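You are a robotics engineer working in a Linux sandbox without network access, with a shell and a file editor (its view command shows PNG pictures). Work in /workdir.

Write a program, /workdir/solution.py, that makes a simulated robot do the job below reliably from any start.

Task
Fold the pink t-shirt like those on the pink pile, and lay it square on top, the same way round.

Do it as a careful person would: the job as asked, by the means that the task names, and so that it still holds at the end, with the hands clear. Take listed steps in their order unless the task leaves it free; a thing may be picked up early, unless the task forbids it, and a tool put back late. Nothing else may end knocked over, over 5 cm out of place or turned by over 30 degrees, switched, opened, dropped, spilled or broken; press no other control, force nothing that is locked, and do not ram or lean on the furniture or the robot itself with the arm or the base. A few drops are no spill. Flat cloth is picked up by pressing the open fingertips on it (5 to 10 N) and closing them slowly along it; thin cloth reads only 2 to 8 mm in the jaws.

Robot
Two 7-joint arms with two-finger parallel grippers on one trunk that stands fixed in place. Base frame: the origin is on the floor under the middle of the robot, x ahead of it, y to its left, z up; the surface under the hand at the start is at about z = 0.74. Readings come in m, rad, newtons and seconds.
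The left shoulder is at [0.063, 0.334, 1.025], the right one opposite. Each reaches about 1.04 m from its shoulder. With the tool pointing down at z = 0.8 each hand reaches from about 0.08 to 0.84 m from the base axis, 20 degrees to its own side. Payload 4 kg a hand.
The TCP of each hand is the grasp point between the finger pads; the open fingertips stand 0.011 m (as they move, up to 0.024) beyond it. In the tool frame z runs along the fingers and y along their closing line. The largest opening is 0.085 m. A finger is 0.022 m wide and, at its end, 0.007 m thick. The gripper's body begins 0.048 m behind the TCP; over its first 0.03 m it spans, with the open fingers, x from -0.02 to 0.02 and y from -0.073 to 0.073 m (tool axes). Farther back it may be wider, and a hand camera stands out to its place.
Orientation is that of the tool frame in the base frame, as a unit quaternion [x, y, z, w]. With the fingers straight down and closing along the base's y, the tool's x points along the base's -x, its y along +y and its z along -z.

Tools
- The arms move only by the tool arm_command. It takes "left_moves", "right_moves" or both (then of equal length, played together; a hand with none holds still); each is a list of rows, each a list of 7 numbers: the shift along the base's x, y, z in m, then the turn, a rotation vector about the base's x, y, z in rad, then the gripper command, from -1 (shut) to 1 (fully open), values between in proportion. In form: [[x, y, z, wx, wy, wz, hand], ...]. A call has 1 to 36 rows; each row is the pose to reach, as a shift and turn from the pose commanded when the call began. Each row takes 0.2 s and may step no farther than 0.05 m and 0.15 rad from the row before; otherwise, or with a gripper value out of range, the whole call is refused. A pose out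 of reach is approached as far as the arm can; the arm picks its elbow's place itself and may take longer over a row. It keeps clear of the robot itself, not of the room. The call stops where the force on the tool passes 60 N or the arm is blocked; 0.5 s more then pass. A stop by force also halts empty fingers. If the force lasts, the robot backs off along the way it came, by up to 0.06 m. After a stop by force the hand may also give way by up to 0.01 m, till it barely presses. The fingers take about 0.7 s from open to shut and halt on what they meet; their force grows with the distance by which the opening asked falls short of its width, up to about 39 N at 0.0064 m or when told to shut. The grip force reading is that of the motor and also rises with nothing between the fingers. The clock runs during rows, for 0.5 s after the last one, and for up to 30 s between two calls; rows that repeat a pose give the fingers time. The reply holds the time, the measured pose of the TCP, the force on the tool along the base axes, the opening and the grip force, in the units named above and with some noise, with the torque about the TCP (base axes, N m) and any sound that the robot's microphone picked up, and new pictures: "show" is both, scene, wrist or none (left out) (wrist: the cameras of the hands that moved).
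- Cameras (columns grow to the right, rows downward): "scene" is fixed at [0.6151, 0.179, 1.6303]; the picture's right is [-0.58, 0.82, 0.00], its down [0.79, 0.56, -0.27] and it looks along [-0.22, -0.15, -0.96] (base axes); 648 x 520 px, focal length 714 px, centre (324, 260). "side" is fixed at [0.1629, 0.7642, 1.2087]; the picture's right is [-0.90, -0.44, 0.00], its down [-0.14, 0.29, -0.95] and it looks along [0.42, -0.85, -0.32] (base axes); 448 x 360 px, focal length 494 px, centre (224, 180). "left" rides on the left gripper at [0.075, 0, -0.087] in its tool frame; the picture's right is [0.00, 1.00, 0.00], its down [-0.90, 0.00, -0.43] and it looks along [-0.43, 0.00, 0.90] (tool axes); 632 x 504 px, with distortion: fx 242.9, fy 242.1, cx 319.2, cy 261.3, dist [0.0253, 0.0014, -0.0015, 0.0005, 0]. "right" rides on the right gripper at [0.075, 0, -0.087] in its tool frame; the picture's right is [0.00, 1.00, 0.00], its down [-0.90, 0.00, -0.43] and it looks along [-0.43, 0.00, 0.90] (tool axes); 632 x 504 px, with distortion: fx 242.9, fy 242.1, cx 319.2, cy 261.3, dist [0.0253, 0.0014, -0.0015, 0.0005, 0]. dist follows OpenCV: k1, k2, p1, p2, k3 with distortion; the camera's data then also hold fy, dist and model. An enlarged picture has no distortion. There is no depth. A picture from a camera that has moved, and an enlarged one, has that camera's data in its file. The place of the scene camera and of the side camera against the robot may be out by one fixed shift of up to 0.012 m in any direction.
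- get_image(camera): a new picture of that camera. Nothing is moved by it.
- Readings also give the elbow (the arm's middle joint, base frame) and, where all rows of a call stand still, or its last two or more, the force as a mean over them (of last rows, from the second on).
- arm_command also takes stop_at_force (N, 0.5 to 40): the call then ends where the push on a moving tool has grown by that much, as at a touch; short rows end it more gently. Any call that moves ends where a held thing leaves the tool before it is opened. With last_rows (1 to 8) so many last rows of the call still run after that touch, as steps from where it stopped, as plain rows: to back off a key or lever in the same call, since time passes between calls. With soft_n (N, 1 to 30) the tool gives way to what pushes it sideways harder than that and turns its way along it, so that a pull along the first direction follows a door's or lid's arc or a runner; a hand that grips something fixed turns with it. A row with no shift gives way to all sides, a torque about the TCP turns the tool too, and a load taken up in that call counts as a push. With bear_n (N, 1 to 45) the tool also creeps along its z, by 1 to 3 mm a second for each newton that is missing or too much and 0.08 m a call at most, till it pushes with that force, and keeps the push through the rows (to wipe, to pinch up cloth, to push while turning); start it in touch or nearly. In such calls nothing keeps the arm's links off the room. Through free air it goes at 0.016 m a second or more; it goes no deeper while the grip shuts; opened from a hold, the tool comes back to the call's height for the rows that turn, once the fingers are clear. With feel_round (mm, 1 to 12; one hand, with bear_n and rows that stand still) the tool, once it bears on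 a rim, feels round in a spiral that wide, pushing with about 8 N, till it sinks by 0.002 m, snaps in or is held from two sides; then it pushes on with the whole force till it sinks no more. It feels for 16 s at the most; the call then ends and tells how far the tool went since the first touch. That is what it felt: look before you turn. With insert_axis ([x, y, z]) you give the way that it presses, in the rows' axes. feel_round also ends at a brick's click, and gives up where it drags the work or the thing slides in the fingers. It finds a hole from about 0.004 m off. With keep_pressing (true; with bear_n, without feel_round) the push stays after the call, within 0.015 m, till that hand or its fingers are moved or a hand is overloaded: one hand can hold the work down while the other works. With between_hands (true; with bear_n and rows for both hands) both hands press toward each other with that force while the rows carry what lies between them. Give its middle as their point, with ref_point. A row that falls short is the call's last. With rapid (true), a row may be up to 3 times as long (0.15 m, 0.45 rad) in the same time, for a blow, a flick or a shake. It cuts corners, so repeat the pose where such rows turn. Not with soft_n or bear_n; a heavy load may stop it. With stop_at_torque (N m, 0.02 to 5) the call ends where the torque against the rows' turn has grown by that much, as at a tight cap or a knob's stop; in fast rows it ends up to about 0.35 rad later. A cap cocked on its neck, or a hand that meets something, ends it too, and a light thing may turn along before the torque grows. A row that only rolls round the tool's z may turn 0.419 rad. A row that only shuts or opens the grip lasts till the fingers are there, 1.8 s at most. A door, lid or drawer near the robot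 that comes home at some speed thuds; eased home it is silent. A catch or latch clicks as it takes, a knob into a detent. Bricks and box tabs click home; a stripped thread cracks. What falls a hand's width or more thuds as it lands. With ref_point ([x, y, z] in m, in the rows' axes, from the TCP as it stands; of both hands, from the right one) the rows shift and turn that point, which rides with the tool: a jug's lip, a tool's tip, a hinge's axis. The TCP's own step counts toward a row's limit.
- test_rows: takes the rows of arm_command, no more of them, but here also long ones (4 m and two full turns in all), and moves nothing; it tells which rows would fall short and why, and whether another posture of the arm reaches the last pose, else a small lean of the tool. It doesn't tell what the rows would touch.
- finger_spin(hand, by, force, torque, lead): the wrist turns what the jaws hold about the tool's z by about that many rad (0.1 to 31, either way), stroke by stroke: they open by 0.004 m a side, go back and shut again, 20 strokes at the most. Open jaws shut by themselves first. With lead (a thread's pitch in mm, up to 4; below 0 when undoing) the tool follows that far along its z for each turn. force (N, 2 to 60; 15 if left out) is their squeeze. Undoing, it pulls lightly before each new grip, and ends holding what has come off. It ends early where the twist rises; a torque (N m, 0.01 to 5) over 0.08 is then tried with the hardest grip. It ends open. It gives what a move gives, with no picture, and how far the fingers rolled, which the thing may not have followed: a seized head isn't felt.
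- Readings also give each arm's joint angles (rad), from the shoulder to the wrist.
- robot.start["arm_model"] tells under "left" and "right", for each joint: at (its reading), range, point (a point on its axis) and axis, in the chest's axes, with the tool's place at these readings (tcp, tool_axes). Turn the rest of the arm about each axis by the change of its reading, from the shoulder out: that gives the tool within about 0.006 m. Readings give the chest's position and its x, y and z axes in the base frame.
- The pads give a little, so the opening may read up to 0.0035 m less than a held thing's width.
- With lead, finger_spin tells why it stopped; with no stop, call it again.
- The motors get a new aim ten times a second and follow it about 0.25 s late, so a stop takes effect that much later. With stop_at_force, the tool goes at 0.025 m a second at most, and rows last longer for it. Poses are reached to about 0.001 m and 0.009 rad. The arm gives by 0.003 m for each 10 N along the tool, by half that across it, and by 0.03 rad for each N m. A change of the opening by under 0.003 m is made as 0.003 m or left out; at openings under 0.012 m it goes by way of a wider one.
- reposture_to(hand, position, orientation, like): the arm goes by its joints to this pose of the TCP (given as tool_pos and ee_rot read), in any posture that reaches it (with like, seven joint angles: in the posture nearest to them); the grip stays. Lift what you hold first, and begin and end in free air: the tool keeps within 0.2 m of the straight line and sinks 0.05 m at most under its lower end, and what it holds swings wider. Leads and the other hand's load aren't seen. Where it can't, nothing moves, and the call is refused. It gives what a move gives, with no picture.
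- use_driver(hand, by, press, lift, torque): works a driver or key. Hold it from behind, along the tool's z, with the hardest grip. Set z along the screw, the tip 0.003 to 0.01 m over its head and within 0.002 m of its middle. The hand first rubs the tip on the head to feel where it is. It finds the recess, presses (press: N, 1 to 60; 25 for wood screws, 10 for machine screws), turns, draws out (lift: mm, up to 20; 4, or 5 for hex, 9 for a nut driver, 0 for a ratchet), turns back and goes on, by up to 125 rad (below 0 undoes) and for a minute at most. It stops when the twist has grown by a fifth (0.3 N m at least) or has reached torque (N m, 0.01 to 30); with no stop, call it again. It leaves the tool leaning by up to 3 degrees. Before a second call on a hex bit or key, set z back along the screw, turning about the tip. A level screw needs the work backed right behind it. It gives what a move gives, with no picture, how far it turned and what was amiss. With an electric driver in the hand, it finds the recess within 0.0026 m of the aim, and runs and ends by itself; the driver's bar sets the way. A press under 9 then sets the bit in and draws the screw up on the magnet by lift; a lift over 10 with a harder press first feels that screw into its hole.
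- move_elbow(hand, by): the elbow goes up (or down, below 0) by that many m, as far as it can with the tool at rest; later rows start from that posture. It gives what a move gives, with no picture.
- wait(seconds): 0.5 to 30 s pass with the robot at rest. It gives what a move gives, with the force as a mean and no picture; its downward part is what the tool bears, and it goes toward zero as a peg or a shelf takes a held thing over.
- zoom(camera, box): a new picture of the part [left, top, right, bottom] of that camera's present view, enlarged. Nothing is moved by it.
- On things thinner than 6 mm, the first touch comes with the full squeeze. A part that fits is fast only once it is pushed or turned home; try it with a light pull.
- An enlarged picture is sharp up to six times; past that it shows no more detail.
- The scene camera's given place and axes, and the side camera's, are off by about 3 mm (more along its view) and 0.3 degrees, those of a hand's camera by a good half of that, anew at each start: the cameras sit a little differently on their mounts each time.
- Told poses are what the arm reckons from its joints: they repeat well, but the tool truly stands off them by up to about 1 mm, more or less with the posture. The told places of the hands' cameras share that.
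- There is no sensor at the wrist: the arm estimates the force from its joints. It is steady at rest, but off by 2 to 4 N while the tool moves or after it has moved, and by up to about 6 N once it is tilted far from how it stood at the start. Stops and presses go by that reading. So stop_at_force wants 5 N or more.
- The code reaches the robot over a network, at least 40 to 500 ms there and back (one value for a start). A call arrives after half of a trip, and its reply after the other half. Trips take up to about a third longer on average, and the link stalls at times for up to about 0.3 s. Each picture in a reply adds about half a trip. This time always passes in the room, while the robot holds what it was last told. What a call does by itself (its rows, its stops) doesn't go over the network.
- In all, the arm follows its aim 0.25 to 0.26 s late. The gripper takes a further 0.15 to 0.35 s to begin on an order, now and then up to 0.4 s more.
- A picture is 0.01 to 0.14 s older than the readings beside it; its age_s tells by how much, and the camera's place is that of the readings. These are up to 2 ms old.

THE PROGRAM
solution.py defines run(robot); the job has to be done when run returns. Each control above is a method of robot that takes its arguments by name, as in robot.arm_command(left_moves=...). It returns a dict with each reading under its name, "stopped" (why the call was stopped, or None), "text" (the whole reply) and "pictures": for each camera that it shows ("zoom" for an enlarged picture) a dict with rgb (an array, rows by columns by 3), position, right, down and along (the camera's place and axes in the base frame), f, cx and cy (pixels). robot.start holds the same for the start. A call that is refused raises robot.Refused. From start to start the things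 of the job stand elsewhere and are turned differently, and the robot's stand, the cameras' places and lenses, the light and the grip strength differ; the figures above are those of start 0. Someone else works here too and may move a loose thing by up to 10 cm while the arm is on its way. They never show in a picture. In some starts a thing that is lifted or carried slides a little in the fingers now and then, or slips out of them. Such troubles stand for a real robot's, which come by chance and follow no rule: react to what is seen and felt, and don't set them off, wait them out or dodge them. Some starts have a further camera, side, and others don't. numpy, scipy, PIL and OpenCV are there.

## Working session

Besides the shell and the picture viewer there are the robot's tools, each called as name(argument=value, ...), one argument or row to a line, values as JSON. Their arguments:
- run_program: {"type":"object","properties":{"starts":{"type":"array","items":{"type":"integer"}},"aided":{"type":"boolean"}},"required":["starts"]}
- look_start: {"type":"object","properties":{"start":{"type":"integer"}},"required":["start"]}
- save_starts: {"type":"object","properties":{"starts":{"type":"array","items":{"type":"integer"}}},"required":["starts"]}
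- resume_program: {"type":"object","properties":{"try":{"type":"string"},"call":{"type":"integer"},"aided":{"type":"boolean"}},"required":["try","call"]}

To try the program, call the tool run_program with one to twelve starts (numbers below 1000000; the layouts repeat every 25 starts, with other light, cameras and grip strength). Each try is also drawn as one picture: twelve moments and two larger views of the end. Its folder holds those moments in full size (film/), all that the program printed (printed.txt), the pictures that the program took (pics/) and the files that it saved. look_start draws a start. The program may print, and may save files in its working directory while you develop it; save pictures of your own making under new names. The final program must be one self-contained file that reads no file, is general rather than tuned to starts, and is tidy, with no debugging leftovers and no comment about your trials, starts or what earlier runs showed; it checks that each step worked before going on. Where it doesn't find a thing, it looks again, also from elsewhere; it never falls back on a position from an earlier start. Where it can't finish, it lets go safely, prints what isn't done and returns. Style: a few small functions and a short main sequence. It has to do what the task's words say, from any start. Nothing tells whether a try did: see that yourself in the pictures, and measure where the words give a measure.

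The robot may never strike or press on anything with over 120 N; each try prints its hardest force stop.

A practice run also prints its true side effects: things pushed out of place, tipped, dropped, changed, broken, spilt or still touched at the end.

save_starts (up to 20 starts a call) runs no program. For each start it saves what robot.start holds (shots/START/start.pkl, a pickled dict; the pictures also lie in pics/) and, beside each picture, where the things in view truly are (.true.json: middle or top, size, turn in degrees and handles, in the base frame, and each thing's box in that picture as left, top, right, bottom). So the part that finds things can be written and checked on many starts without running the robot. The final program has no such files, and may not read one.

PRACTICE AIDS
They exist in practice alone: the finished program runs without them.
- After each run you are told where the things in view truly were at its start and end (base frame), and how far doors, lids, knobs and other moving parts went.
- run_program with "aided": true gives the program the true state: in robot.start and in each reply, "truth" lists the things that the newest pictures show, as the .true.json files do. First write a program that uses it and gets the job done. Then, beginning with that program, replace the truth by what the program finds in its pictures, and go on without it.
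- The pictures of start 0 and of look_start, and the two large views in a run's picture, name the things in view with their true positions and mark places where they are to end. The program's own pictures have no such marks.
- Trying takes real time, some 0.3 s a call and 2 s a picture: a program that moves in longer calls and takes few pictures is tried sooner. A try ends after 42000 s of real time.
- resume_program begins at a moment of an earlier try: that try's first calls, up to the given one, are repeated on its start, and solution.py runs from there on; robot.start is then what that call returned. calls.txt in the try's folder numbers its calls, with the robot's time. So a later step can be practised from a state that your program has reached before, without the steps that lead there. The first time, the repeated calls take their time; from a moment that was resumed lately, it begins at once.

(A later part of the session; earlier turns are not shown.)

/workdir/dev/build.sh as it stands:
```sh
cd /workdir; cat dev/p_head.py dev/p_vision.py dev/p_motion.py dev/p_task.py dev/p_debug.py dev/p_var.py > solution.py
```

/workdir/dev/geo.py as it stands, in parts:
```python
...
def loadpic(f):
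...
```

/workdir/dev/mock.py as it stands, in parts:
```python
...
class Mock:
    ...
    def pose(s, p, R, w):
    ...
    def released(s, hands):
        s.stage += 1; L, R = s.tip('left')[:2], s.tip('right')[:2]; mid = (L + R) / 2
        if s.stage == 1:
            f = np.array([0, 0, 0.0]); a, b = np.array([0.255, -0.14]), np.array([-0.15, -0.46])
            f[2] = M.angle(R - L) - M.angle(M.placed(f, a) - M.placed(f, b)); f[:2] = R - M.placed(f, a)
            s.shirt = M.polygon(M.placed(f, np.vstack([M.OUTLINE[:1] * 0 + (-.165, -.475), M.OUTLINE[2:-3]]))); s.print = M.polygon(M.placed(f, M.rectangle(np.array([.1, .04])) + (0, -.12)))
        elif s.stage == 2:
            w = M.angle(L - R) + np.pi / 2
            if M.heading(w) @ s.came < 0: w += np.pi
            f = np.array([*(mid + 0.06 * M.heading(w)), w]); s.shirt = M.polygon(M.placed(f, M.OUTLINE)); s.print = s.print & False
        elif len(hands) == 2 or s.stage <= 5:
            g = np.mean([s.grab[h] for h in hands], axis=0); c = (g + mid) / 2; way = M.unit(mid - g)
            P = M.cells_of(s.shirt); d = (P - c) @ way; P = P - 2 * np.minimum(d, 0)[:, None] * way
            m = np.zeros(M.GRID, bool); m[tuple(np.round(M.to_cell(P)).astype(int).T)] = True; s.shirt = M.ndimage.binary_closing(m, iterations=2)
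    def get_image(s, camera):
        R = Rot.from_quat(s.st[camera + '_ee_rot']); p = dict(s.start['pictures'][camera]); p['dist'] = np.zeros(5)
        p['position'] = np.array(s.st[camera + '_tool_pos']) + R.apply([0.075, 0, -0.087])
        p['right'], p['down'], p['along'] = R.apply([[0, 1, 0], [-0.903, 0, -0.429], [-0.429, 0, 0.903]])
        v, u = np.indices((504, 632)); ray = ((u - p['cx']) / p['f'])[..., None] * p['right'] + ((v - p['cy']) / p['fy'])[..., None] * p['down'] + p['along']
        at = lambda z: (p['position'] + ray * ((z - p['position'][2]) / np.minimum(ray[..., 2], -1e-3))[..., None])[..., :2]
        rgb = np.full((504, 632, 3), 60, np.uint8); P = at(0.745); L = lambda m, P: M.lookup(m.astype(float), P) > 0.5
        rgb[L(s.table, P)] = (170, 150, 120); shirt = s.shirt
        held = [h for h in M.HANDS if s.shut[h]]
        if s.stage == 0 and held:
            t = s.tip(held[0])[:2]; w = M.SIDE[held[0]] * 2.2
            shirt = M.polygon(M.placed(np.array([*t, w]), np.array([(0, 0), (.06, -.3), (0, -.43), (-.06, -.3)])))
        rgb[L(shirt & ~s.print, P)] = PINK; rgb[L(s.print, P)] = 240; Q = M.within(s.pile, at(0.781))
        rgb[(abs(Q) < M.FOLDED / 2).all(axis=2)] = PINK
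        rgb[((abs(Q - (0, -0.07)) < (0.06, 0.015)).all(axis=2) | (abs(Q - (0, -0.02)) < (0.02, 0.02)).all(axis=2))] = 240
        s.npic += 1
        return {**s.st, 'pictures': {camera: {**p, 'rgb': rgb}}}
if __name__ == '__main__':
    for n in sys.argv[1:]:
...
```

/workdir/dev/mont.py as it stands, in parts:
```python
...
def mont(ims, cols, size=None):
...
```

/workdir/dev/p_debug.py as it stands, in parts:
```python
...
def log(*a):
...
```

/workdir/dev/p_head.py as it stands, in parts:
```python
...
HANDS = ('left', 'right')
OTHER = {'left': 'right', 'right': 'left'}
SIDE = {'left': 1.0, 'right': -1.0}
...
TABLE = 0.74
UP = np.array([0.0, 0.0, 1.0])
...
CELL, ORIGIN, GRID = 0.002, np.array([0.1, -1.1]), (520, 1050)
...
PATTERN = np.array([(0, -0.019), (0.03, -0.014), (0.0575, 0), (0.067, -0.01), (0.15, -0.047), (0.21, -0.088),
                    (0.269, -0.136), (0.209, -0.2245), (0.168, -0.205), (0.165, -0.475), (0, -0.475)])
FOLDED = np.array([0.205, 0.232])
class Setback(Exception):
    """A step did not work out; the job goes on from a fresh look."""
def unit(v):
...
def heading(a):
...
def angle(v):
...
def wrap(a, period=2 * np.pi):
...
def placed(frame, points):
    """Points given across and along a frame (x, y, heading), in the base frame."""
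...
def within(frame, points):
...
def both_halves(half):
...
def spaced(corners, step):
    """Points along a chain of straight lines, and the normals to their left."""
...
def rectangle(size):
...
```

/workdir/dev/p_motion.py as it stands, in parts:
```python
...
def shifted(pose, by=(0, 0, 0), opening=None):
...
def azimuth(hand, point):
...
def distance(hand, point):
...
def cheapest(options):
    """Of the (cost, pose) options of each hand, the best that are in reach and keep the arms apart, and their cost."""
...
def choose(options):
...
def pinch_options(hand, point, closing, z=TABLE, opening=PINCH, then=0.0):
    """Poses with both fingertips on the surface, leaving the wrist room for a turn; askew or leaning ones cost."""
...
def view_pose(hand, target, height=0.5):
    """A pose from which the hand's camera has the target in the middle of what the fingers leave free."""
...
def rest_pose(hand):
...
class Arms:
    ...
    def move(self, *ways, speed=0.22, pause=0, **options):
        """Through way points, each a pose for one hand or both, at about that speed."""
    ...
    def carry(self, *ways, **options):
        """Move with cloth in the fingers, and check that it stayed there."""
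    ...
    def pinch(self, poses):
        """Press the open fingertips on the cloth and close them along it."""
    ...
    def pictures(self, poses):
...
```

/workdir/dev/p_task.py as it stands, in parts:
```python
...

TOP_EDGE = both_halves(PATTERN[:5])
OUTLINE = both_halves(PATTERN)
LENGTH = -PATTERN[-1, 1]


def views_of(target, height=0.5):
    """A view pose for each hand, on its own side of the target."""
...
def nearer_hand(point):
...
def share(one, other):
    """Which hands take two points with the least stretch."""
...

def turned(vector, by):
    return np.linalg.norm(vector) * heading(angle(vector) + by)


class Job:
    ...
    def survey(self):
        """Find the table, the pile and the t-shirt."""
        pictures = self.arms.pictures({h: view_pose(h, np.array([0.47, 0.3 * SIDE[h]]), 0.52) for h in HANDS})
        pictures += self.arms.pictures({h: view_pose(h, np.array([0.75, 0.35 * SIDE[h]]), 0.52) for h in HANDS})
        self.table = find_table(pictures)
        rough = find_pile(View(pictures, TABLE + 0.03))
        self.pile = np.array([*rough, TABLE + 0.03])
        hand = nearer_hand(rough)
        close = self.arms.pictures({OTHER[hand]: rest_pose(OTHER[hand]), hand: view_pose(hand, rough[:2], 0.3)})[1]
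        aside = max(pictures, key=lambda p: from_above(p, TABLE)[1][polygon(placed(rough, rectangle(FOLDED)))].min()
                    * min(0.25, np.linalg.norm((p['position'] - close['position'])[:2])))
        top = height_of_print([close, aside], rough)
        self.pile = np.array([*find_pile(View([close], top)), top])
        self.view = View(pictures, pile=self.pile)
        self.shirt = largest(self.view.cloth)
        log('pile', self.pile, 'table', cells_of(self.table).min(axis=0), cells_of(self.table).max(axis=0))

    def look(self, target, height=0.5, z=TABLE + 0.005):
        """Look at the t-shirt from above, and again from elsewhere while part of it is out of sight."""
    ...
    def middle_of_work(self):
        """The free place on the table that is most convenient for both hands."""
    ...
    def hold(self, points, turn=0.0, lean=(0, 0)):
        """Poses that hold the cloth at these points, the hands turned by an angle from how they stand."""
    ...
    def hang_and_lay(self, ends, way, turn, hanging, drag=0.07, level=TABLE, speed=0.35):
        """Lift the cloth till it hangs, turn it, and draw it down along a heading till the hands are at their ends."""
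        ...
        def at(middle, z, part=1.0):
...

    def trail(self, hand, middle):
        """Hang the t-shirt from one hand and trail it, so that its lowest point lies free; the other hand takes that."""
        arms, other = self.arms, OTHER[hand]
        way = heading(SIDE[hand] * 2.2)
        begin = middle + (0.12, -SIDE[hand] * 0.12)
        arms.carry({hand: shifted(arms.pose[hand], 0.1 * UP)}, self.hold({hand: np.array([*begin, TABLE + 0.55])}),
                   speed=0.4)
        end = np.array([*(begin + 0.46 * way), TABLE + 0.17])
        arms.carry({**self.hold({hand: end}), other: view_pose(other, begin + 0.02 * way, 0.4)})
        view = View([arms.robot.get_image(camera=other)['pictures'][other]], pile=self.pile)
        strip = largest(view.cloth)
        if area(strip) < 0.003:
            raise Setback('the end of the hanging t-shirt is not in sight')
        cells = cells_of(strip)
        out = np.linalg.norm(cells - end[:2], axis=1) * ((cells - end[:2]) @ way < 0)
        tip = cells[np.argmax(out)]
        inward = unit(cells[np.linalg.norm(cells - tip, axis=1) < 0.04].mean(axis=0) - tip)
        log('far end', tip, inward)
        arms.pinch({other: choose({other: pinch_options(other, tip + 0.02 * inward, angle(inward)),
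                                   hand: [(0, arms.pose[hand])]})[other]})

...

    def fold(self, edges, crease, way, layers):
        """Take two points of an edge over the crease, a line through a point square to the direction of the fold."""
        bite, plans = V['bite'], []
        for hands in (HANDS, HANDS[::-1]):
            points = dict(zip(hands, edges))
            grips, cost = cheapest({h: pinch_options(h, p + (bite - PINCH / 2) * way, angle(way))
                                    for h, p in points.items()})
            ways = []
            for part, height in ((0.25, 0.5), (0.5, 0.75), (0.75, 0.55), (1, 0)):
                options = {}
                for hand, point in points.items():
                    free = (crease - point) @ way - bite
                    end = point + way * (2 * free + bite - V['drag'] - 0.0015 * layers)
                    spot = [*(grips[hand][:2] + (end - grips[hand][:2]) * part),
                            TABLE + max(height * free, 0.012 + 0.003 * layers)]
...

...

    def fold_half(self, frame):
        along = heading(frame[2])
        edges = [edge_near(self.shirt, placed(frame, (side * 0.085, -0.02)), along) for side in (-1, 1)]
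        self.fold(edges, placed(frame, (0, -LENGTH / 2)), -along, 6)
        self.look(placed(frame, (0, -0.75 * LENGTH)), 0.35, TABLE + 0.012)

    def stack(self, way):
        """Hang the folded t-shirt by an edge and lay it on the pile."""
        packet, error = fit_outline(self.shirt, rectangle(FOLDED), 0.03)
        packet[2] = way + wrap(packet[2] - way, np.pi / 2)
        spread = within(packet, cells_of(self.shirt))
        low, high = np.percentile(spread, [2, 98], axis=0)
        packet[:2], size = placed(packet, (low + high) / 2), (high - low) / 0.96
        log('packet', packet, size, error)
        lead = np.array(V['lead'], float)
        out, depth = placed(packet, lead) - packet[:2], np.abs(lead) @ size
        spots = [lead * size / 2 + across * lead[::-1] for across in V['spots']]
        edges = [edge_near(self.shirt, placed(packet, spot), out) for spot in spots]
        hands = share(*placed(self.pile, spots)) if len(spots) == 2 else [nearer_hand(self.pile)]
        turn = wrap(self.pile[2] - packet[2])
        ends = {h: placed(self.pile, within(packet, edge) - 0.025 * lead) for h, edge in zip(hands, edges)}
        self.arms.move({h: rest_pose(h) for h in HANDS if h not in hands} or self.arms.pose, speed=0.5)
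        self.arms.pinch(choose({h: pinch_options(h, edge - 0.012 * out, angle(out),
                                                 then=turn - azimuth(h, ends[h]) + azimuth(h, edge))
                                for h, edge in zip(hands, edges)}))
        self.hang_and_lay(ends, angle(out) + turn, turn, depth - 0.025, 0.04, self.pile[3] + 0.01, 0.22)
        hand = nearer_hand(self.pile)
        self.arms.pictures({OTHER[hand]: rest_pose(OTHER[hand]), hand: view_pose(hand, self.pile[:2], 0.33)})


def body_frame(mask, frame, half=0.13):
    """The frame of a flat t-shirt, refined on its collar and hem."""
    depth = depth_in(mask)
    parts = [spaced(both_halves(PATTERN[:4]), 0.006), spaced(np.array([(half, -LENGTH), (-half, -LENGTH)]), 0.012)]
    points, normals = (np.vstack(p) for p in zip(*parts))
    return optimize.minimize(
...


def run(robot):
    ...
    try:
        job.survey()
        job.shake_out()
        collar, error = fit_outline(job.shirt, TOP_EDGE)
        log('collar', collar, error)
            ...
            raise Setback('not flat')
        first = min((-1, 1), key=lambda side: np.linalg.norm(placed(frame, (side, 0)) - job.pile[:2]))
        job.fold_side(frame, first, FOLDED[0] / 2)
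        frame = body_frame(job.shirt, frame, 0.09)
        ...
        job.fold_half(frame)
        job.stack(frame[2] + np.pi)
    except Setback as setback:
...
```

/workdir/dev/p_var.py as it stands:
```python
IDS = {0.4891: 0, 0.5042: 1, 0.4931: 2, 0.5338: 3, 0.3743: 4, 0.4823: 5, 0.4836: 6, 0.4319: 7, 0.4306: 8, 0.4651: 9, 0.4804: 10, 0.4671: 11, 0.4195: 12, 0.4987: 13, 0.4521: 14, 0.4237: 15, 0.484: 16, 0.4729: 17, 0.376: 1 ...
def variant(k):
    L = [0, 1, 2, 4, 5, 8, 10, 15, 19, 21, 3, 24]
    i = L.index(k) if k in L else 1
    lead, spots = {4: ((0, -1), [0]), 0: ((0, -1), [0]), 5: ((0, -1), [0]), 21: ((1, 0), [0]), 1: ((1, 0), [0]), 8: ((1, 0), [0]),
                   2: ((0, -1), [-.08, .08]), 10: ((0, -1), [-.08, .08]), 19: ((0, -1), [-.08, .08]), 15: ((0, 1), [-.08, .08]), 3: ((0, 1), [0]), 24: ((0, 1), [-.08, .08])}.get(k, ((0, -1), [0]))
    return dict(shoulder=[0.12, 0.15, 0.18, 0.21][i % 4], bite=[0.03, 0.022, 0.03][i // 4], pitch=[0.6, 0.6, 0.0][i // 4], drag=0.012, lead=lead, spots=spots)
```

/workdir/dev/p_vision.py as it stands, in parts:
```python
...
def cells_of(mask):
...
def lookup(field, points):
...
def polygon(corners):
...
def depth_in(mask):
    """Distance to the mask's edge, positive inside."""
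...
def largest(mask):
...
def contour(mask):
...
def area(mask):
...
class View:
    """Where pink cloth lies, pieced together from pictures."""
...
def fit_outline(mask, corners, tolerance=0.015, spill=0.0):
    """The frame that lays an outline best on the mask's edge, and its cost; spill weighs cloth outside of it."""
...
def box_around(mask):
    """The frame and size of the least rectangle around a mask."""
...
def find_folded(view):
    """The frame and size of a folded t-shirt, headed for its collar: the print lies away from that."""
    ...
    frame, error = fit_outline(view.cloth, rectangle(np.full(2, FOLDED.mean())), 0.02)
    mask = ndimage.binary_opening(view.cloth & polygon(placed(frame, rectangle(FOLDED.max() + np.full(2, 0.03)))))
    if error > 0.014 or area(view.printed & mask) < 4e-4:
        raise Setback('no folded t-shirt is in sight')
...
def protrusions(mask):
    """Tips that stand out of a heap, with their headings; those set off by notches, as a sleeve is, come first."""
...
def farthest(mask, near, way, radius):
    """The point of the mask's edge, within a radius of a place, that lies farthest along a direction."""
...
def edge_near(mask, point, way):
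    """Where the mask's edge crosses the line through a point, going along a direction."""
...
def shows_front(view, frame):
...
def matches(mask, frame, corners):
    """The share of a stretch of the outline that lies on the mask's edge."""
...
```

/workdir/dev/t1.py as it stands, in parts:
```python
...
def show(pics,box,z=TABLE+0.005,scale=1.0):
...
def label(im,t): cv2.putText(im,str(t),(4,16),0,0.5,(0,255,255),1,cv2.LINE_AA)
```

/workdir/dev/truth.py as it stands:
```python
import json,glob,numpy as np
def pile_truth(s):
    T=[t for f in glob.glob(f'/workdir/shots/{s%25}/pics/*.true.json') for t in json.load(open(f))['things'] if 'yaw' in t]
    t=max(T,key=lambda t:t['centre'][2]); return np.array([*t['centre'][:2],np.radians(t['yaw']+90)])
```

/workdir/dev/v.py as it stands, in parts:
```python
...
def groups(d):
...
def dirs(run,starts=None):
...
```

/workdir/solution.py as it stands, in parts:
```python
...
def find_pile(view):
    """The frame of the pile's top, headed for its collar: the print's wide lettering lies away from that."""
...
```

View /workdir/tmp/a.png

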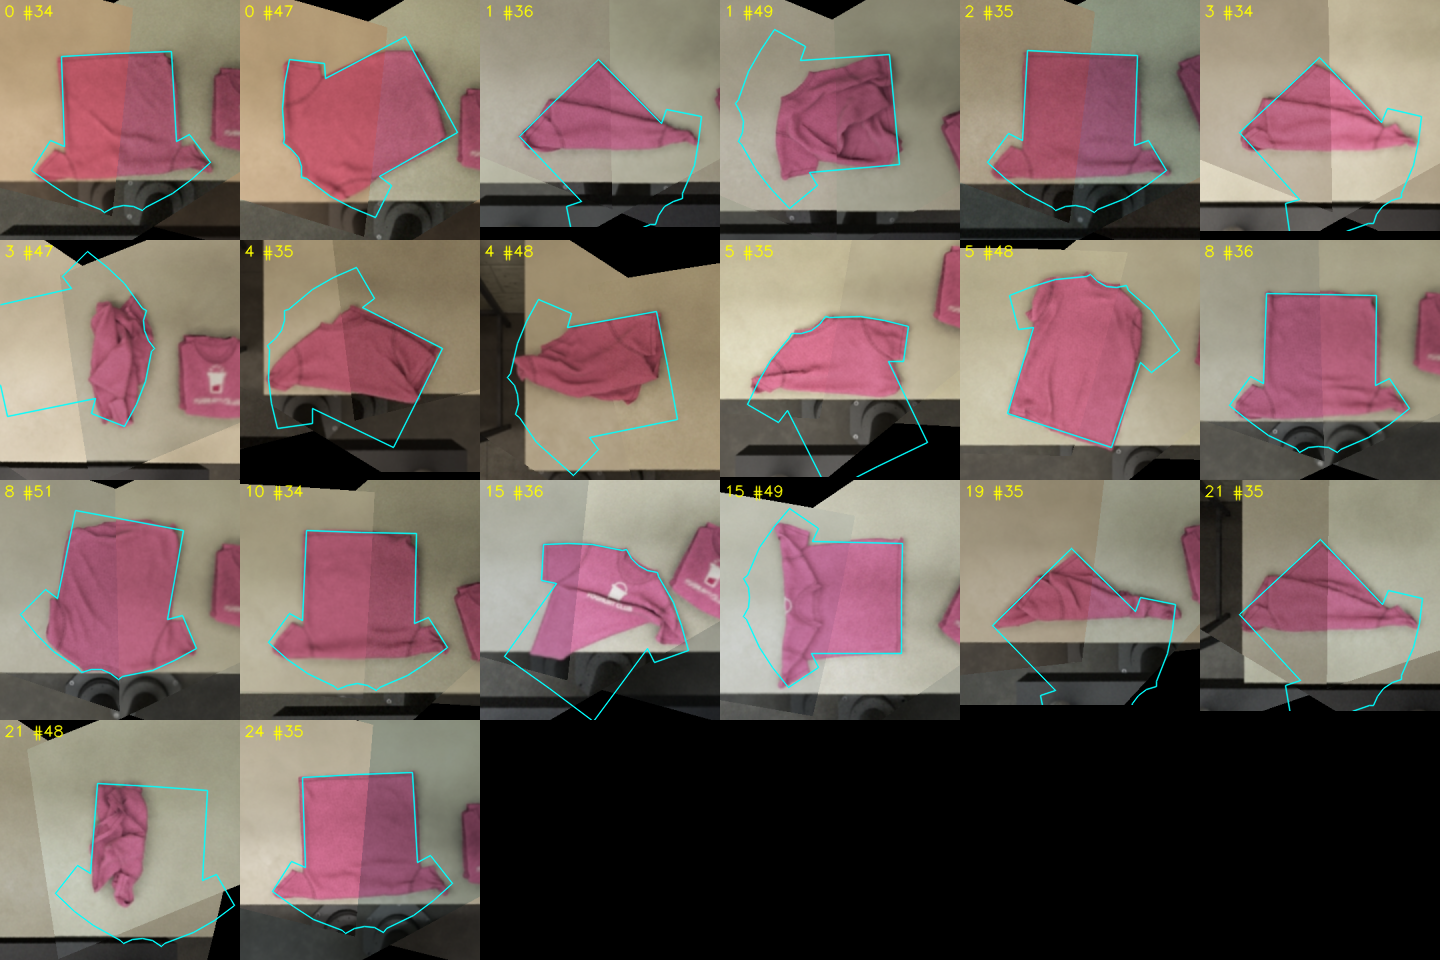

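```bash
cd /workdir && python3 - <<'EOF'
s=open('dev/p_task.py').read()
s=s.replace("TOP_EDGE = both_halves(PATTERN[:5])\n","")
s=s.replace("LENGTH = -PATTERN[-1, 1]\n","""LENGTH = -PATTERN[-1, 1]
PARTS = {'top': PATTERN[:5], 'sleeve': PATTERN[4:9], 'flank': PATTERN[8:10], 'hem': PATTERN[9:]}
SLEEVE_TIP, HEM_CORNER = PATTERN[6], PATTERN[9]
""")
s=s.replace("rough = find_pile(View(pictures, TABLE + 0.03))","rough = find_folded(View(pictures, TABLE + 0.03))[0]")
s=s.replace("self.pile = np.array([*find_pile(View([close], top)), top])","self.pile = np.array([*find_folded(View([close], top))[0], top])")
s=s.replace("""def turned(vector, by):""","""def strain(hand, point, easy=0.68):
    far = distance(hand, point)
    return 10 * (np.maximum(0, far - easy) ** 2 + np.maximum(0, 0.36 - far) ** 2)


def direction(frame, way):
    return unit(placed(frame, way) - frame[:2])


def turned(vector, by):""")
a=s.index("    def trail(self"); b=s.index("    def fold(self")
s=s[:a]+'''    def trail(self, middle, turn):
        """Hang the t-shirt from the left hand and trail it, so that its lowest point lies free for the right hand."""
        arms, way, begin = self.arms, heading(TRAIL), middle + (0.05, -0.15)
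        arms.carry({'left': shifted(arms.pose['left'], 0.1 * UP)},
                   self.hold({'left': np.array([*begin, TABLE + 0.55])}, turn), speed=0.4)
        end = np.array([*(begin + 0.58 * way), TABLE + 0.13])
        arms.carry({**self.hold({'left': end}), 'right': view_pose('right', begin + 0.15 * way, 0.4)})
        strip = largest(View([arms.robot.get_image(camera='right')['pictures']['right']], pile=self.pile).cloth)
        if area(strip) < 0.003:
            raise Setback('the end of the hanging t-shirt is not in sight')
        cells = cells_of(strip)
        tip = cells[np.argmin(cells @ way)]
        inward = unit(cells[np.linalg.norm(cells - tip, axis=1) < 0.04].mean(axis=0) - tip)
        log('far end', tip, inward)
        arms.pinch({'right': choose({'right': pinch_options('right', tip + 0.02 * inward, angle(inward)),
                                     'left': [(0, arms.pose['left'])]})['right']})

    def lay_across(self, middle):
        """Draw the cloth out between both hands, short of taut, and lay it down toward the robot."""
        arms = self.arms
        line = (arms.pose['left'] - arms.pose['right'])[:3]
        gap = min(np.linalg.norm(line), 0.47)
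        points = {h: np.array([middle[0] + 0.1, middle[1] + SIDE[h] * gap / 2, TABLE + 0.3]) for h in HANDS}
        arms.carry({h: shifted(arms.pose[h], 0.06 * UP) for h in HANDS},
                   self.hold(points, wrap(np.pi / 2 - angle(line))), speed=0.35)
        if gap < 0.46:
            taut = not arms.move({h: shifted(arms.pose[h], (0, SIDE[h] * (0.47 - gap) / 2, 0)) for h in HANDS},
                                 speed=0.05, stop_at_force=6)
            gap = np.linalg.norm((arms.pose['left'] - arms.pose['right'])[:3]) - 0.03 * taut
        log('gap', gap)
        near = max(0.38, cells_of(self.table)[:, 0].min() + 0.06)
        self.hang_and_lay({h: np.array([near, middle[1] + SIDE[h] * gap / 2]) for h in HANDS}, np.pi, 0, 0.3, 0.08)
        self.look(middle)

    def shake_out(self, attempt=0):
        """Lay the t-shirt down by an end and the end farthest from it, which spreads much of it."""
        arms, middle = self.arms, self.middle_of_work()
        tips = protrusions(self.shirt)
        tip, way = tips[attempt % len(tips)]
        turn = np.clip(wrap(TRAIL + 1.05 - way), -1, 1)
        log('middle', middle, 'tip', tip, way, turn)
        arms.move({'right': rest_pose('right')}, speed=0.5)
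        arms.pinch(choose({'left': pinch_options('left', tip - 0.016 * heading(way), way + np.pi / 2, then=turn)}))
        self.trail(middle, turn)
        self.lay_across(middle)

    def sleeve_tip(self, frame, side):
        out = direction(frame, (side, 0.15))
        return farthest(self.shirt, placed(frame, SLEEVE_TIP * (side, 1)), out, 0.07) - 0.022 * out

    def hem_corner(self, frame, side):
        out = direction(frame, (side, -1))
        return farthest(self.shirt, placed(frame, HEM_CORNER * (side, 1)), out, 0.14) - 0.024 * out

    def hang_by_diagonal(self, frame):
        """Hang the t-shirt by a sleeve and the opposite corner of the hem, which lets a tucked collar fall out."""
        plans = []
        for side in (-1, 1):
            points = self.sleeve_tip(frame, side), self.hem_corner(frame, -side)
            plans.append(cheapest({hand: pinch_options(hand, point, frame[2] + np.pi / 2)
                                   for hand, point in zip(share(*points), points)}))
        self.arms.pinch(min(plans, key=lambda plan: plan[1])[0])
        self.lay_across(self.middle_of_work())

    def plan_flat(self, points, spots, lead, hanging):
        """The frame in which to lay the t-shirt, so that it has room and all is in reach, and the hands for its spots."""
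        room, best = self.room(), (np.inf,)
        edge = np.vstack([spaced(OUTLINE, 0.04)[0], (0, -LENGTH / 2)])
        pairs = np.array([[(0.25 * side, -0.16), (0.16 * side, -0.455)] for side in (-1, 1)]
                         + [[(-0.085, along), (0.085, along)] for along in (-0.03, -0.45)])
        middles = np.array([(x, y) for x in np.arange(0.46, 0.73, 0.01) for y in np.arange(-0.4, 0.45, 0.02)])
        for way in np.radians(np.arange(0, 360, 10)):
            frame = np.array([*(heading(way) * LENGTH / 2), way])
            ends = placed(frame, spots)
            left = np.argmax(ends[:, 1])
            cost = 30 * np.maximum(0, 0.015 - lookup(room, middles[:, None] + placed(frame, edge)).min(axis=1))
            for line in (ends[left] - ends[1 - left], points[left] - points[1 - left]):
                cost += 2 * max(0, abs(wrap(angle(line) - np.pi / 2)) - 1.2)
            for hand, k in zip(HANDS, (left, 1 - left)):
                cost += strain(hand, points[k]) + strain(hand, middles + ends[k])
                cost += strain(hand, middles + ends[k] - direction(frame, lead) * (hanging + 0.07), 0.78)
            for one, other in placed(frame, pairs):
                cost += np.min([strain(a, middles + one) + strain(b, middles + other) for a, b in (HANDS, HANDS[::-1])], 0)
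            if cost.min() < best[0]:
                best = cost.min(), frame + (*middles[np.argmin(cost)], 0), HANDS[::-1] if left else HANDS
        log('plan', *best)
        return best[1:]

    def hang_by_side(self, frame, side):
        """Hang the t-shirt by a sleeve and the corner of the hem below it, and lay it flat on its front."""
        points = np.array([self.sleeve_tip(frame, side), self.hem_corner(frame, side)])
        then = -side if shows_front(self.view, frame) else side
        spots = np.array([(0.235, -0.14), (0.135 + V['slack'] * 0.3, -0.46 + V['slack'])]) * (then, 1)
        lead = unit([then * 0.954, -0.298])
        hanging = np.max((spots[0] - OUTLINE) @ lead)
        flat, hands = self.plan_flat(points, spots, lead, hanging)
        ends, points = dict(zip(hands, placed(flat, spots))), dict(zip(hands, points))
        turn = np.subtract(*(wrap(angle(at['left'] - at['right']) - np.pi / 2) for at in (ends, points)))
        log('side hang', side, then, 'turn', turn)
        self.arms.pinch(choose({h: pinch_options(h, points[h], frame[2] + np.pi / 2, then=turn) for h in HANDS}))
        self.hang_and_lay(ends, angle(direction(flat, lead)), turn, hanging, V['pull'])
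        self.look(placed(flat, (0, -LENGTH / 2)))

    def spread(self):
        """Hang and lay the t-shirt, each time by the best ends that show, till it lies flat on its front."""
        shaken = 0
        for _ in range(4):
            frame, error = fit_outline(self.shirt, OUTLINE, spill=1.0)
            top, sleeve, flank, hem = (np.array([matches(self.shirt, frame, (part * (side, 1))[::side])
                                                 for side in (-1, 1)]) for part in PARTS.values())
            log('state', frame, error, top, sleeve, flank, hem, shows_front(self.view, frame))
            if min(*top, *flank, *hem) > 0.7 and min(sleeve) > 0.5 and not shows_front(self.view, frame):
                return frame
            if min(top) > 0.7 and max(sleeve) > 0.7:
                self.hang_by_side(frame, (-1, 1)[np.argmax(2 * sleeve + flank + hem)])
            elif min(hem) > 0.8 and min(flank) > 0.5 and min(sleeve) > 0.15:
                self.hang_by_diagonal(frame)
            elif np.max(np.min([top, sleeve, flank], axis=0)) > 0.7:
                self.hang_by_side(frame, (-1, 1)[np.argmax(np.min([top, sleeve, flank], axis=0))])
            else:
                self.shake_out(shaken)
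                shaken += 1
        raise Setback('the t-shirt would not lie flat')

'''+s[b:]
a=s.index("    def fold_half(self"); b=s.index("def body_frame(")
s=s[:a]+'''    def fold_half(self, frame):
        along = heading(frame[2])
        if V['half'] == 'collar':
            edges = [edge_near(self.shirt, placed(frame, (side * 0.085, -0.02)), along) for side in (-1, 1)]
            self.fold(edges, placed(frame, (0, -LENGTH / 2)), -along, 6)
            self.look(placed(frame, (0, -0.75 * LENGTH)), 0.35, TABLE + 0.012)
        else:
            edges = [edge_near(self.shirt, placed(frame, (side * 0.085, -LENGTH)), -along) for side in (-1, 1)]
            self.fold(edges, placed(frame, (0, -LENGTH / 2 - 0.004)), along, 6)
            self.look(placed(frame, (0, -0.25 * LENGTH)), 0.35, TABLE + 0.012)

    def stack(self, way, flip):
        """Hang the folded t-shirt by an edge and lay it on the pile."""
        packet, size = box_around(self.shirt)
        quarters = np.round(wrap(way - packet[2]) / (np.pi / 2))
        packet[2], size = packet[2] + quarters * np.pi / 2, size[::-1] if quarters % 2 else size
        log('packet', packet, size)
        lead, mirror = np.array(V['lead'], float), np.array([-1 if flip else 1, 1])
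        out, depth = direction(packet, lead), np.abs(lead) @ size
        spots = np.array([lead * size / 2 + across * lead[::-1] for across in V['spots']])
        edges = [edge_near(self.shirt, placed(packet, spot), out) for spot in spots]
        hands = share(*placed(self.pile, spots * mirror)) if len(spots) == 2 else [nearer_hand(self.pile)]
        final = angle(direction(self.pile, lead * mirror))
        turn = wrap(final - angle(out) - np.pi * flip)
        ends = {h: placed(self.pile, (within(packet, edge) - 0.025 * lead) * mirror) for h, edge in zip(hands, edges)}
        self.arms.move({h: rest_pose(h) for h in HANDS if h not in hands} or self.arms.pose, speed=0.5)
        self.arms.pinch(choose({h: pinch_options(h, edge - 0.012 * out, angle(out),
                                                 then=turn - azimuth(h, ends[h]) + azimuth(h, edge))
                                for h, edge in zip(hands, edges)}))
        self.hang_and_lay(ends, final, turn, depth - 0.025, 0.04, self.pile[3] + 0.01, 0.22)
        hand = nearer_hand(self.pile)
        self.arms.pictures({OTHER[hand]: rest_pose(OTHER[hand]), hand: view_pose(hand, self.pile[:2], 0.33)})


'''+s[b:]
a=s.index("        job.shake_out()\n"); b=s.index("        first = min(")
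s=s[:a]+"        frame = job.spread()\n"+s[b:]
s=s.replace("job.stack(frame[2] + np.pi)","job.stack(*((frame[2] + np.pi, False) if V['half'] == 'collar' else (frame[2], True)))")
s=s.replace("SLEEVE_TIP, HEM_CORNER = PATTERN[6], PATTERN[9]\n","SLEEVE_TIP, HEM_CORNER = PATTERN[6], PATTERN[9]\nTRAIL = 1.7\n")
s=s.replace("FOLDED[0] / 2)","0.105)")
open('dev/p_task.py','w').write(s)

s=open('dev/p_var.py').read().split('def variant')[0]
s+='''def variant(k):
    L = [0, 1, 2, 4, 5, 8, 10, 15, 19, 21, 3, 24]
    i = L.index(k) if k in L else 1
    two = [-.08, .08]
    half, lead, spots = {4: ('hem', (0, -1), [0]), 0: ('collar', (0, -1), [0]), 5: ('hem', (0, -1), two), 21: ('collar', (1, 0), [0]), 1: ('hem', (0, -1), two), 8: ('hem', (0, -1), [0]),
                   2: ('collar', (0, -1), two), 10: ('hem', (0, -1), two), 19: ('collar', (0, -1), two), 15: ('collar', (0, 1), two), 3: ('collar', (0, 1), [0]), 24: ('collar', (0, -1), two)}.get(k, ('hem', (0, -1), two))
    return dict(slack=[0, 0.02][i % 2], pull=[0.07, 0.13][i // 2 % 2], bite=[0.03, 0.022, 0.022][i // 4], pitch=[0.6, 0.6, 0.0][i // 4], drag=0.012, half=half, lead=lead, spots=spots)
'''
open('dev/p_var.py','w').write(s)

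m=open('dev/mock.py').read()
a=m.index("        if s.stage == 1:"); b=m.index("        elif len(hands) == 2")
m=m[:a]+'''        if s.stage == 1:
            f = np.array([0, 0, 0.0]); a, b = np.array([-0.255, -0.14]), np.array([0.15, -0.46])
            f[2] = M.angle(L - R) - M.angle(M.placed(f, a) - M.placed(f, b)); f[:2] = L - M.placed(f, a)
            s.shirt = M.polygon(M.placed(f, M.OUTLINE[4:-1]))
        elif s.stage == 2:
            s.shirt = M.polygon(M.placed(s.flat, M.OUTLINE))
'''+m[b:]
m=m.replace("w = M.SIDE[held[0]] * 2.2","w = M.TRAIL")
m=m.replace("if __name__","""_plan = M.Job.plan_flat
def plan(job, *a):
    r = _plan(job, *a); job.arms.robot.r.flat = r[0]; return r
M.Job.plan_flat = plan
if __name__""")
open('dev/mock.py','w').write(m)
EOF
cat > dev/mk.sh <<'EOF'
cd /workdir; sh dev/build.sh; mkdir -p tmp/a tmp/b; rm -f tmp/a/log.txt tmp/b/log.txt
(cd tmp/a; python3 ../../dev/mock.py $1 > ../m1.txt 2>&1) & (cd tmp/b; python3 ../../dev/mock.py $2 > ../m2.txt 2>&1); wait; cat tmp/m1.txt tmp/m2.txt
EOF
sh dev/mk.sh "0 1 2 4 5 8" "10 15 19 21 3 24"; cat tmp/?/log.txt | grep -E '^(plan|side hang)' | paste - - | cut -c1-150
```

```text
== start 0
   clock 110 stage 6 pics 19 cpu 8
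== start 1
   !! stage 5 t 93.6 slack 0.054 gap -0.009 [0.63 0.02 0.82] [0.48 0.07 0.83]
   !! q7 left -2.76
   !! q7 left -2.8
   !! q7 left -2.8
   !! q7 left -2.8
   !! q7 left -2.79
   clock 113 stage 6 pics 19 cpu 8
== start 2
   !! stage 4 t 78.8 slack 0.009 gap 0.004 [0.71 0.25 0.82] [0.55 0.28 0.83]
   !! stage 5 t 93.4 slack 0.039 gap -0.007 [0.67 0.05 0.82] [0.52 0.08 0.82]
   clock 112 stage 6 pics 19 cpu 8
== start 4
   !! stage 0 t 14.0 slack 0.02 gap 0.01 [ 0.65 -0.27  1.29] [ 0.4  -0.45  1.12]
   clock 113 stage 6 pics 19 cpu 8
== start 5
   clock 112 stage 6 pics 19 cpu 8
== start 8
   clock 110 stage 6 pics 19 cpu 7
== start 10
   !! stage 1 t 45.8 slack 0.017 gap -0.05 [0.76 0.26 0.75] [ 0.6  -0.04  0.75]
   !! stage 4 t 82.0 slack 0.06 gap 0.007 [ 0.55 -0.05  0.82] [ 0.39 -0.02  0.82]
   !! stage 5 t 96.4 slack 0.035 gap 0.0 [0.58 0.18 0.82] [0.44 0.2  0.82]
   !! q7 left -2.77
   !! q7 left -2.77
   !! q7 left -2.77
   !! q7 left -2.76
   clock 114 stage 6 pics 19 cpu 8
== start 15
   !! stage 4 t 79.4 slack 0.008 gap 0.002 [0.71 0.28 0.82] [0.55 0.31 0.83]
   !! stage 5 t 93.8 slack 0.011 gap -0.007 [ 0.64 -0.16  0.82] [ 0.48 -0.13  0.83]
   clock 111 stage 6 pics 19 cpu 8
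== start 19
   !! stage 5 t 90.8 slack 0.035 gap 0.002 [0.55 0.23 1.09] [ 0.53 -0.    1.09]
   !! stage 5 t 93.4 slack 0.055 gap 0.004 [0.64 0.25 0.82] [0.49 0.25 0.82]
   clock 110 stage 6 pics 19 cpu 8
== start 21
   !! stage 0 t 14.0 slack 0.006 gap 0.006 [ 0.59 -0.21  1.29] [ 0.4  -0.45  1.12]
   !! stage 2 t 57.0 slack 0.08 gap -0.006 [ 0.35 -0.34  0.83] [ 0.64 -0.3   0.82]
   !! stage 2 t 61.8 slack 0.095 gap -0.013 [ 0.39 -0.08  0.76] [ 0.66 -0.22  0.76]
   clock 114 stage 6 pics 19 cpu 7
== start 3
   clock 110 stage 6 pics 19 cpu 7
== start 24
   !! stage 4 t 78.4 slack 0.012 gap 0.008 [0.76 0.26 0.82] [0.6  0.29 0.83]
   !! stage 5 t 92.4 slack 0.024 gap -0.009 [0.72 0.05 0.82] [0.57 0.08 0.83]
   !! q7 left -2.76
   !! q7 left -2.79
   !! q7 left -2.82
   !! q7 left -2.85
   !! q7 left -2.88
   !! q7 left -2.88
   !! q7 left -2.88
   !! q7 left -2.87
   clock 110 stage 6 pics 19 cpu 8
plan 0.5899999737739563 [0.631, 0.334, 1.396] ('left', 'right')	side hang 1 1 turn 0.725
plan 0.5170000195503235 [0.631, 0.283, 1.222] ('left', 'right')	side hang 1 1 turn 0.55
plan 0.6629999876022339 [0.631, 0.294, 1.396] ('left', 'right')	side hang 1 1 turn 0.725
plan 1.4470000267028809 [0.631, 0.134, 1.396] ('left', 'right')	side hang 1 1 turn 0.724
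plan 0.6370000243186951 [0.631, 0.394, 1.396] ('left', 'right')	side hang 1 1 turn 0.725
plan 1.1130000352859497 [0.681, 0.294, 1.396] ('left', 'right')	side hang 1 1 turn 0.724
plan 0.6690000295639038 [0.551, 0.434, 1.396] ('left', 'right')	side hang 1 1 turn 0.854
plan 0.6000000238418579 [0.631, 0.314, 1.396] ('left', 'right')	side hang 1 1 turn 0.719
plan 0.8230000138282776 [0.56, 0.478, 1.571] ('left', 'right')	side hang 1 1 turn 0.987
plan 0.37400001287460327 [0.226, -0.059, 2.967] ('left', 'right')	side hang 1 1 turn 2.295
plan 0.6000000238418579 [0.621, 0.314, 1.396] ('left', 'right')	side hang 1 1 turn 0.725
plan 1.5160000324249268 [0.681, 0.294, 1.396] ('left', 'right')	side hang 1 1 turn 0.928
```

```bash
cd /workdir && cat > dev/t6.py <<'EOF'
from v import *
from truth import *
ims=[]
for s,d in dirs(sys.argv[1]):
    G=groups(d); pics=[loadpic(f) for f in G[0]+G[1]]; T=pile_truth(s)
    close=loadpic([x for g in G for x in g if 8<int(os.path.basename(x)[:3])<14 and 'right' in x][-1])
    r,_=find_folded(View(pics,.77)); f,size=find_folded(View([close],.778))
    m=largest(View(pics,pile=np.array([*f,.778])).cloth); P=protrusions(m)
    sl=[t for x in glob.glob(f'shots/{s%25}/pics/*.true.json') for t in json.load(open(x))['things'] if 'own_corners' in t][0]['own_corners'][2]
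    print(s,np.round(r-T,3),np.round(f-T,3),np.round(size,3),[float(round(np.linalg.norm(p-sl[:2]),3)) for p,_ in P],round(P[0][1],2))
    c=cells_of(m).mean(0); half=.22
    im,px=show(pics,(c[0]-half,c[0]+half,c[1]-half,c[1]+half),scale=240/(2*half/CELL)); label(im,s); line(im,px,contour(m)); line(im,px,[P[0][0],P[0][0]+.04*heading(P[0][1])],(255,0,0)); cv2.circle(im,px(np.array(sl[:2])),2,(0,255,0),-1); ims.append(im)
cv2.imwrite('tmp/a.png',mont(ims,6))
EOF
python3 dev/t6.py 006
```

```text
0 [ 0.002 -0.003 -0.023] [ 0.003 -0.002 -0.018] [0.207 0.232] [0.014, 0.231, 0.166] 2.97
1 [ 0.001  0.001 -0.023] [ 0.001 -0.001 -0.029] [0.21  0.233] [0.012, 0.221, 0.166] 2.48
2 [-0.001 -0.003 -0.01 ] [-0.    -0.002 -0.029] [0.207 0.23 ] [0.012, 0.224, 0.167] 2.78
3 [ 0.006 -0.     0.017] [ 0.005 -0.002  0.017] [0.206 0.234] [0.014, 0.225, 0.168] 2.96
4 [ 0.     0.002 -0.018] [-0.011  0.016 -0.014] [0.249 0.241] [0.017, 0.227, 0.166] 2.62
5 [ 0.003  0.021 -0.057] [ 0.003  0.025 -0.022] [0.25  0.242] [0.201, 0.224, 0.014, 0.167] -1.83
8 [-0.001  0.    -0.02 ] [ 0.002  0.    -0.025] [0.209 0.232] [0.016, 0.164, 0.219] 2.23
10 [0.003 0.    0.011] [ 0.004  0.001 -0.018] [0.21  0.233] [0.01, 0.166, 0.228] 2.31
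15 [ 0.001 -0.     0.004] [ 0.003 -0.001 -0.01 ] [0.209 0.234] [0.01, 0.218, 0.169] 2.24
19 [ 0.005 -0.001 -0.015] [ 0.004  0.001 -0.015] [0.206 0.231] [0.008, 0.226, 0.172] 2.21
21 [ 0.006  0.004 -0.   ] [ 0.001 -0.002 -0.023] [0.208 0.232] [0.015, 0.169, 0.229] 2.71
24 [ 0.004 -0.004 -0.021] [ 0.005 -0.004  0.   ] [0.206 0.236] [0.011, 0.222, 0.165] 2.29
```

View /workdir/tmp/a.png

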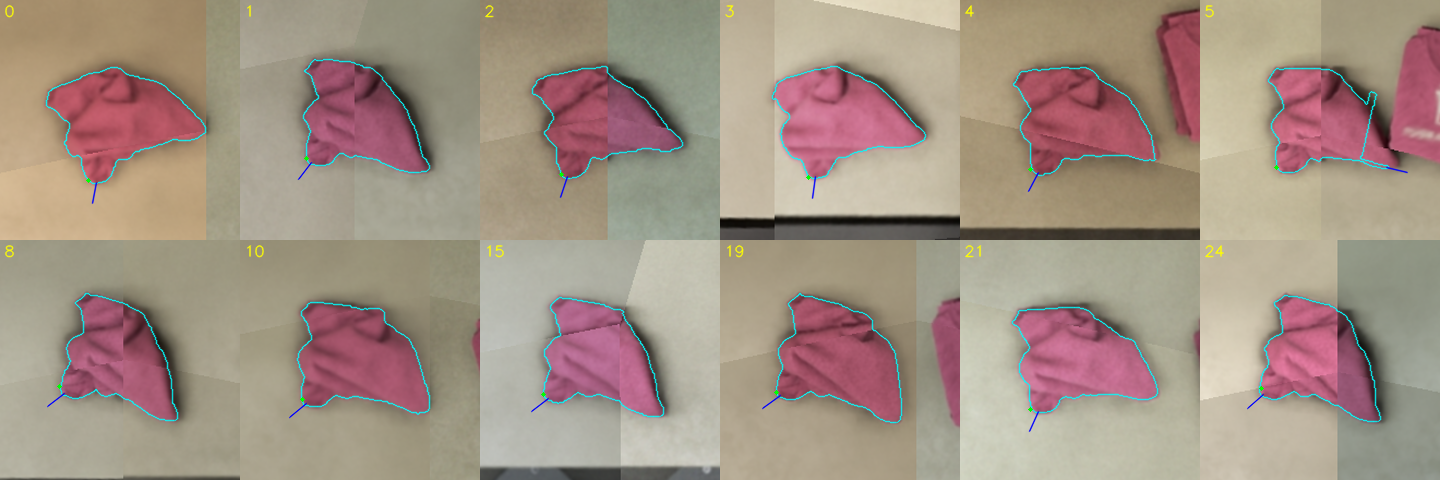

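```bash
cd /workdir && python3 - <<'EOF'
s=open('dev/p_vision.py').read()
s=s.replace("""    mask = ndimage.binary_opening(view.cloth & polygon(placed(frame, rectangle(FOLDED.max() + np.full(2, 0.03)))))
""","""    core = (depth_in(view.cloth) > 0.07) & polygon(placed(frame, rectangle(FOLDED - 0.08)))
    mask = view.cloth & (depth_in(core) > -0.078)
""")
open('dev/p_vision.py','w').write(s)
s=open('dev/p_task.py').read()
s=s.replace("""        tips = protrusions(self.shirt)
""","""        tips = sorted(protrusions(self.shirt), key=lambda found: lookup(self.room(), found[0][None])[0] < 0.025)
""")
open('dev/p_task.py','w').write(s)
EOF
python3 dev/t6.py 006 | cut -c1-80; grep -A12 'side hang' tmp/b/log.txt | head -8 | sed -E 's/np.float64//g; s/([0-9]\.[0-9]{2})[0-9]+/\1/g' | cut -c1-260; grep -B3 'side hang' tmp/b/log.txt | head -4 | cut -c1-200
```

```text
0 [ 0.002 -0.003 -0.023] [ 0.003 -0.003 -0.003] [0.207 0.232] [0.014, 0.231, 0.1
1 [ 0.     0.002 -0.037] [ 0.001 -0.001 -0.029] [0.21  0.233] [0.012, 0.221, 0.1
2 [-0.001 -0.002 -0.027] [-0.    -0.002 -0.029] [0.207 0.23 ] [0.012, 0.224, 0.1
3 [ 0.006 -0.     0.017] [ 0.005 -0.002  0.017] [0.206 0.234] [0.014, 0.225, 0.1
4 [-0.     0.001 -0.018] [-0.003 -0.004 -0.014] [0.207 0.23 ] [0.017, 0.232, 0.1
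5 [ 0.002  0.003 -0.017] [ 0.003  0.003 -0.017] [0.207 0.231] [0.233, 0.215, 0.0
8 [-0.001 -0.001  0.005] [ 0.002  0.    -0.02 ] [0.209 0.232] [0.016, 0.164, 0.2
10 [0.003 0.    0.011] [ 0.004  0.001 -0.018] [0.21  0.233] [0.01, 0.166, 0.228]
15 [ 0.001 -0.     0.004] [ 0.003 -0.001 -0.006] [0.209 0.234] [0.01, 0.218, 0.1
19 [ 0.005 -0.001 -0.015] [ 0.004  0.002 -0.033] [0.207 0.229] [0.008, 0.226, 0.
21 [ 0.004  0.005 -0.077] [ 0.001 -0.002 -0.023] [0.208 0.232] [0.015, 0.169, 0.
24 [ 0.004 -0.004 -0.021] [ 0.005 -0.004  0.   ] [0.206 0.236] [0.011, 0.222, 0.
side hang 1 1 turn 0.85
#29 t=38.8 real=5 rows=10 rapid | l:[(0.69), (0.00), (0.84)] F[0.0, 0.0, 0.0] w0.04 e[0, 0, 0] q7 1.67 | r:[(0.38), (-0.07), (0.84)] F[0.0, 0.0, 0.0] w0.04 e[0, 0, 0] q7 -0.17 
#30 t=40.2 real=5 rows=3 | l:[(0.69), (0.00), (0.77)] F[0.0, 0.0, 0.0] w0.04 e[0, 0, 0] q7 1.67 | r:[(0.38), (-0.07), (0.77)] F[0.0, 0.0, 0.0] w0.04 e[0, 0, 0] q7 -0.17 
#31 t=41.6 real=5 rows=3 bear_n | l:[(0.69), (0.00), (0.77)] F[0.0, 0.0, 0.0] w0.00 e[0, 0, 0] q7 1.67 | r:[(0.38), (-0.07), (0.77)] F[0.0, 0.0, 0.0] w0.00 e[0, 0, 0] q7 -0.17 
#32 t=45.8 real=5 rows=17 rapid | l:[(0.20), (0.52), (1.29)] F[0.0, 0.0, 0.0] w0.00 e[0, 0, 0] q7 2.17 | r:[(0.06), (0.21), (1.29)] F[0.0, 0.0, 0.0] w0.00 e[0, 0, 0] q7 -0.20 
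#33 t=51.2 real=5 rows=23 | l:[(0.75), (0.25), (0.77)] F[0.0, 0.0, 0.0] w0.00 e[0, 0, 0] q7 1.18 | r:[(0.60), (-0.04), (0.77)] F[0.0, 0.0, 0.0] w0.00 e[0, 0, 0] q7 0.87 
#34 t=52.2 real=5 rows=1 | l:[(0.75), (0.25), (0.77)] F[0.0, 0.0, 0.0] w0.03 e[0, 0, 0] q7 1.18 | r:[(0.60), (-0.04), (0.77)] F[0.0, 0.0, 0.0] w0.03 e[0, 0, 0] q7 0.87 
#35 t=53.4 real=5 rows=2 | l:[(0.75), (0.25), (0.85)] F[0.0, 0.0, 0.0] w0.03 e[0, 0, 0] q7 1.18 | r:[(0.60), (-0.04), (0.85)] F[0.0, 0.0, 0.0] w0.03 e[0, 0, 0] q7 0.87 
#28 get_image {'camera': 'right'}
state [0.651, 0.278, 0.663] 0.007 [1.0, 1.0] [0.787, 1.0] [0.118, 0.75] [0.0, 0.0] False
plan 0.6690000295639038 [0.551, 0.434, 1.396] ('left', 'right')
side hang 1 1 turn 0.854
```

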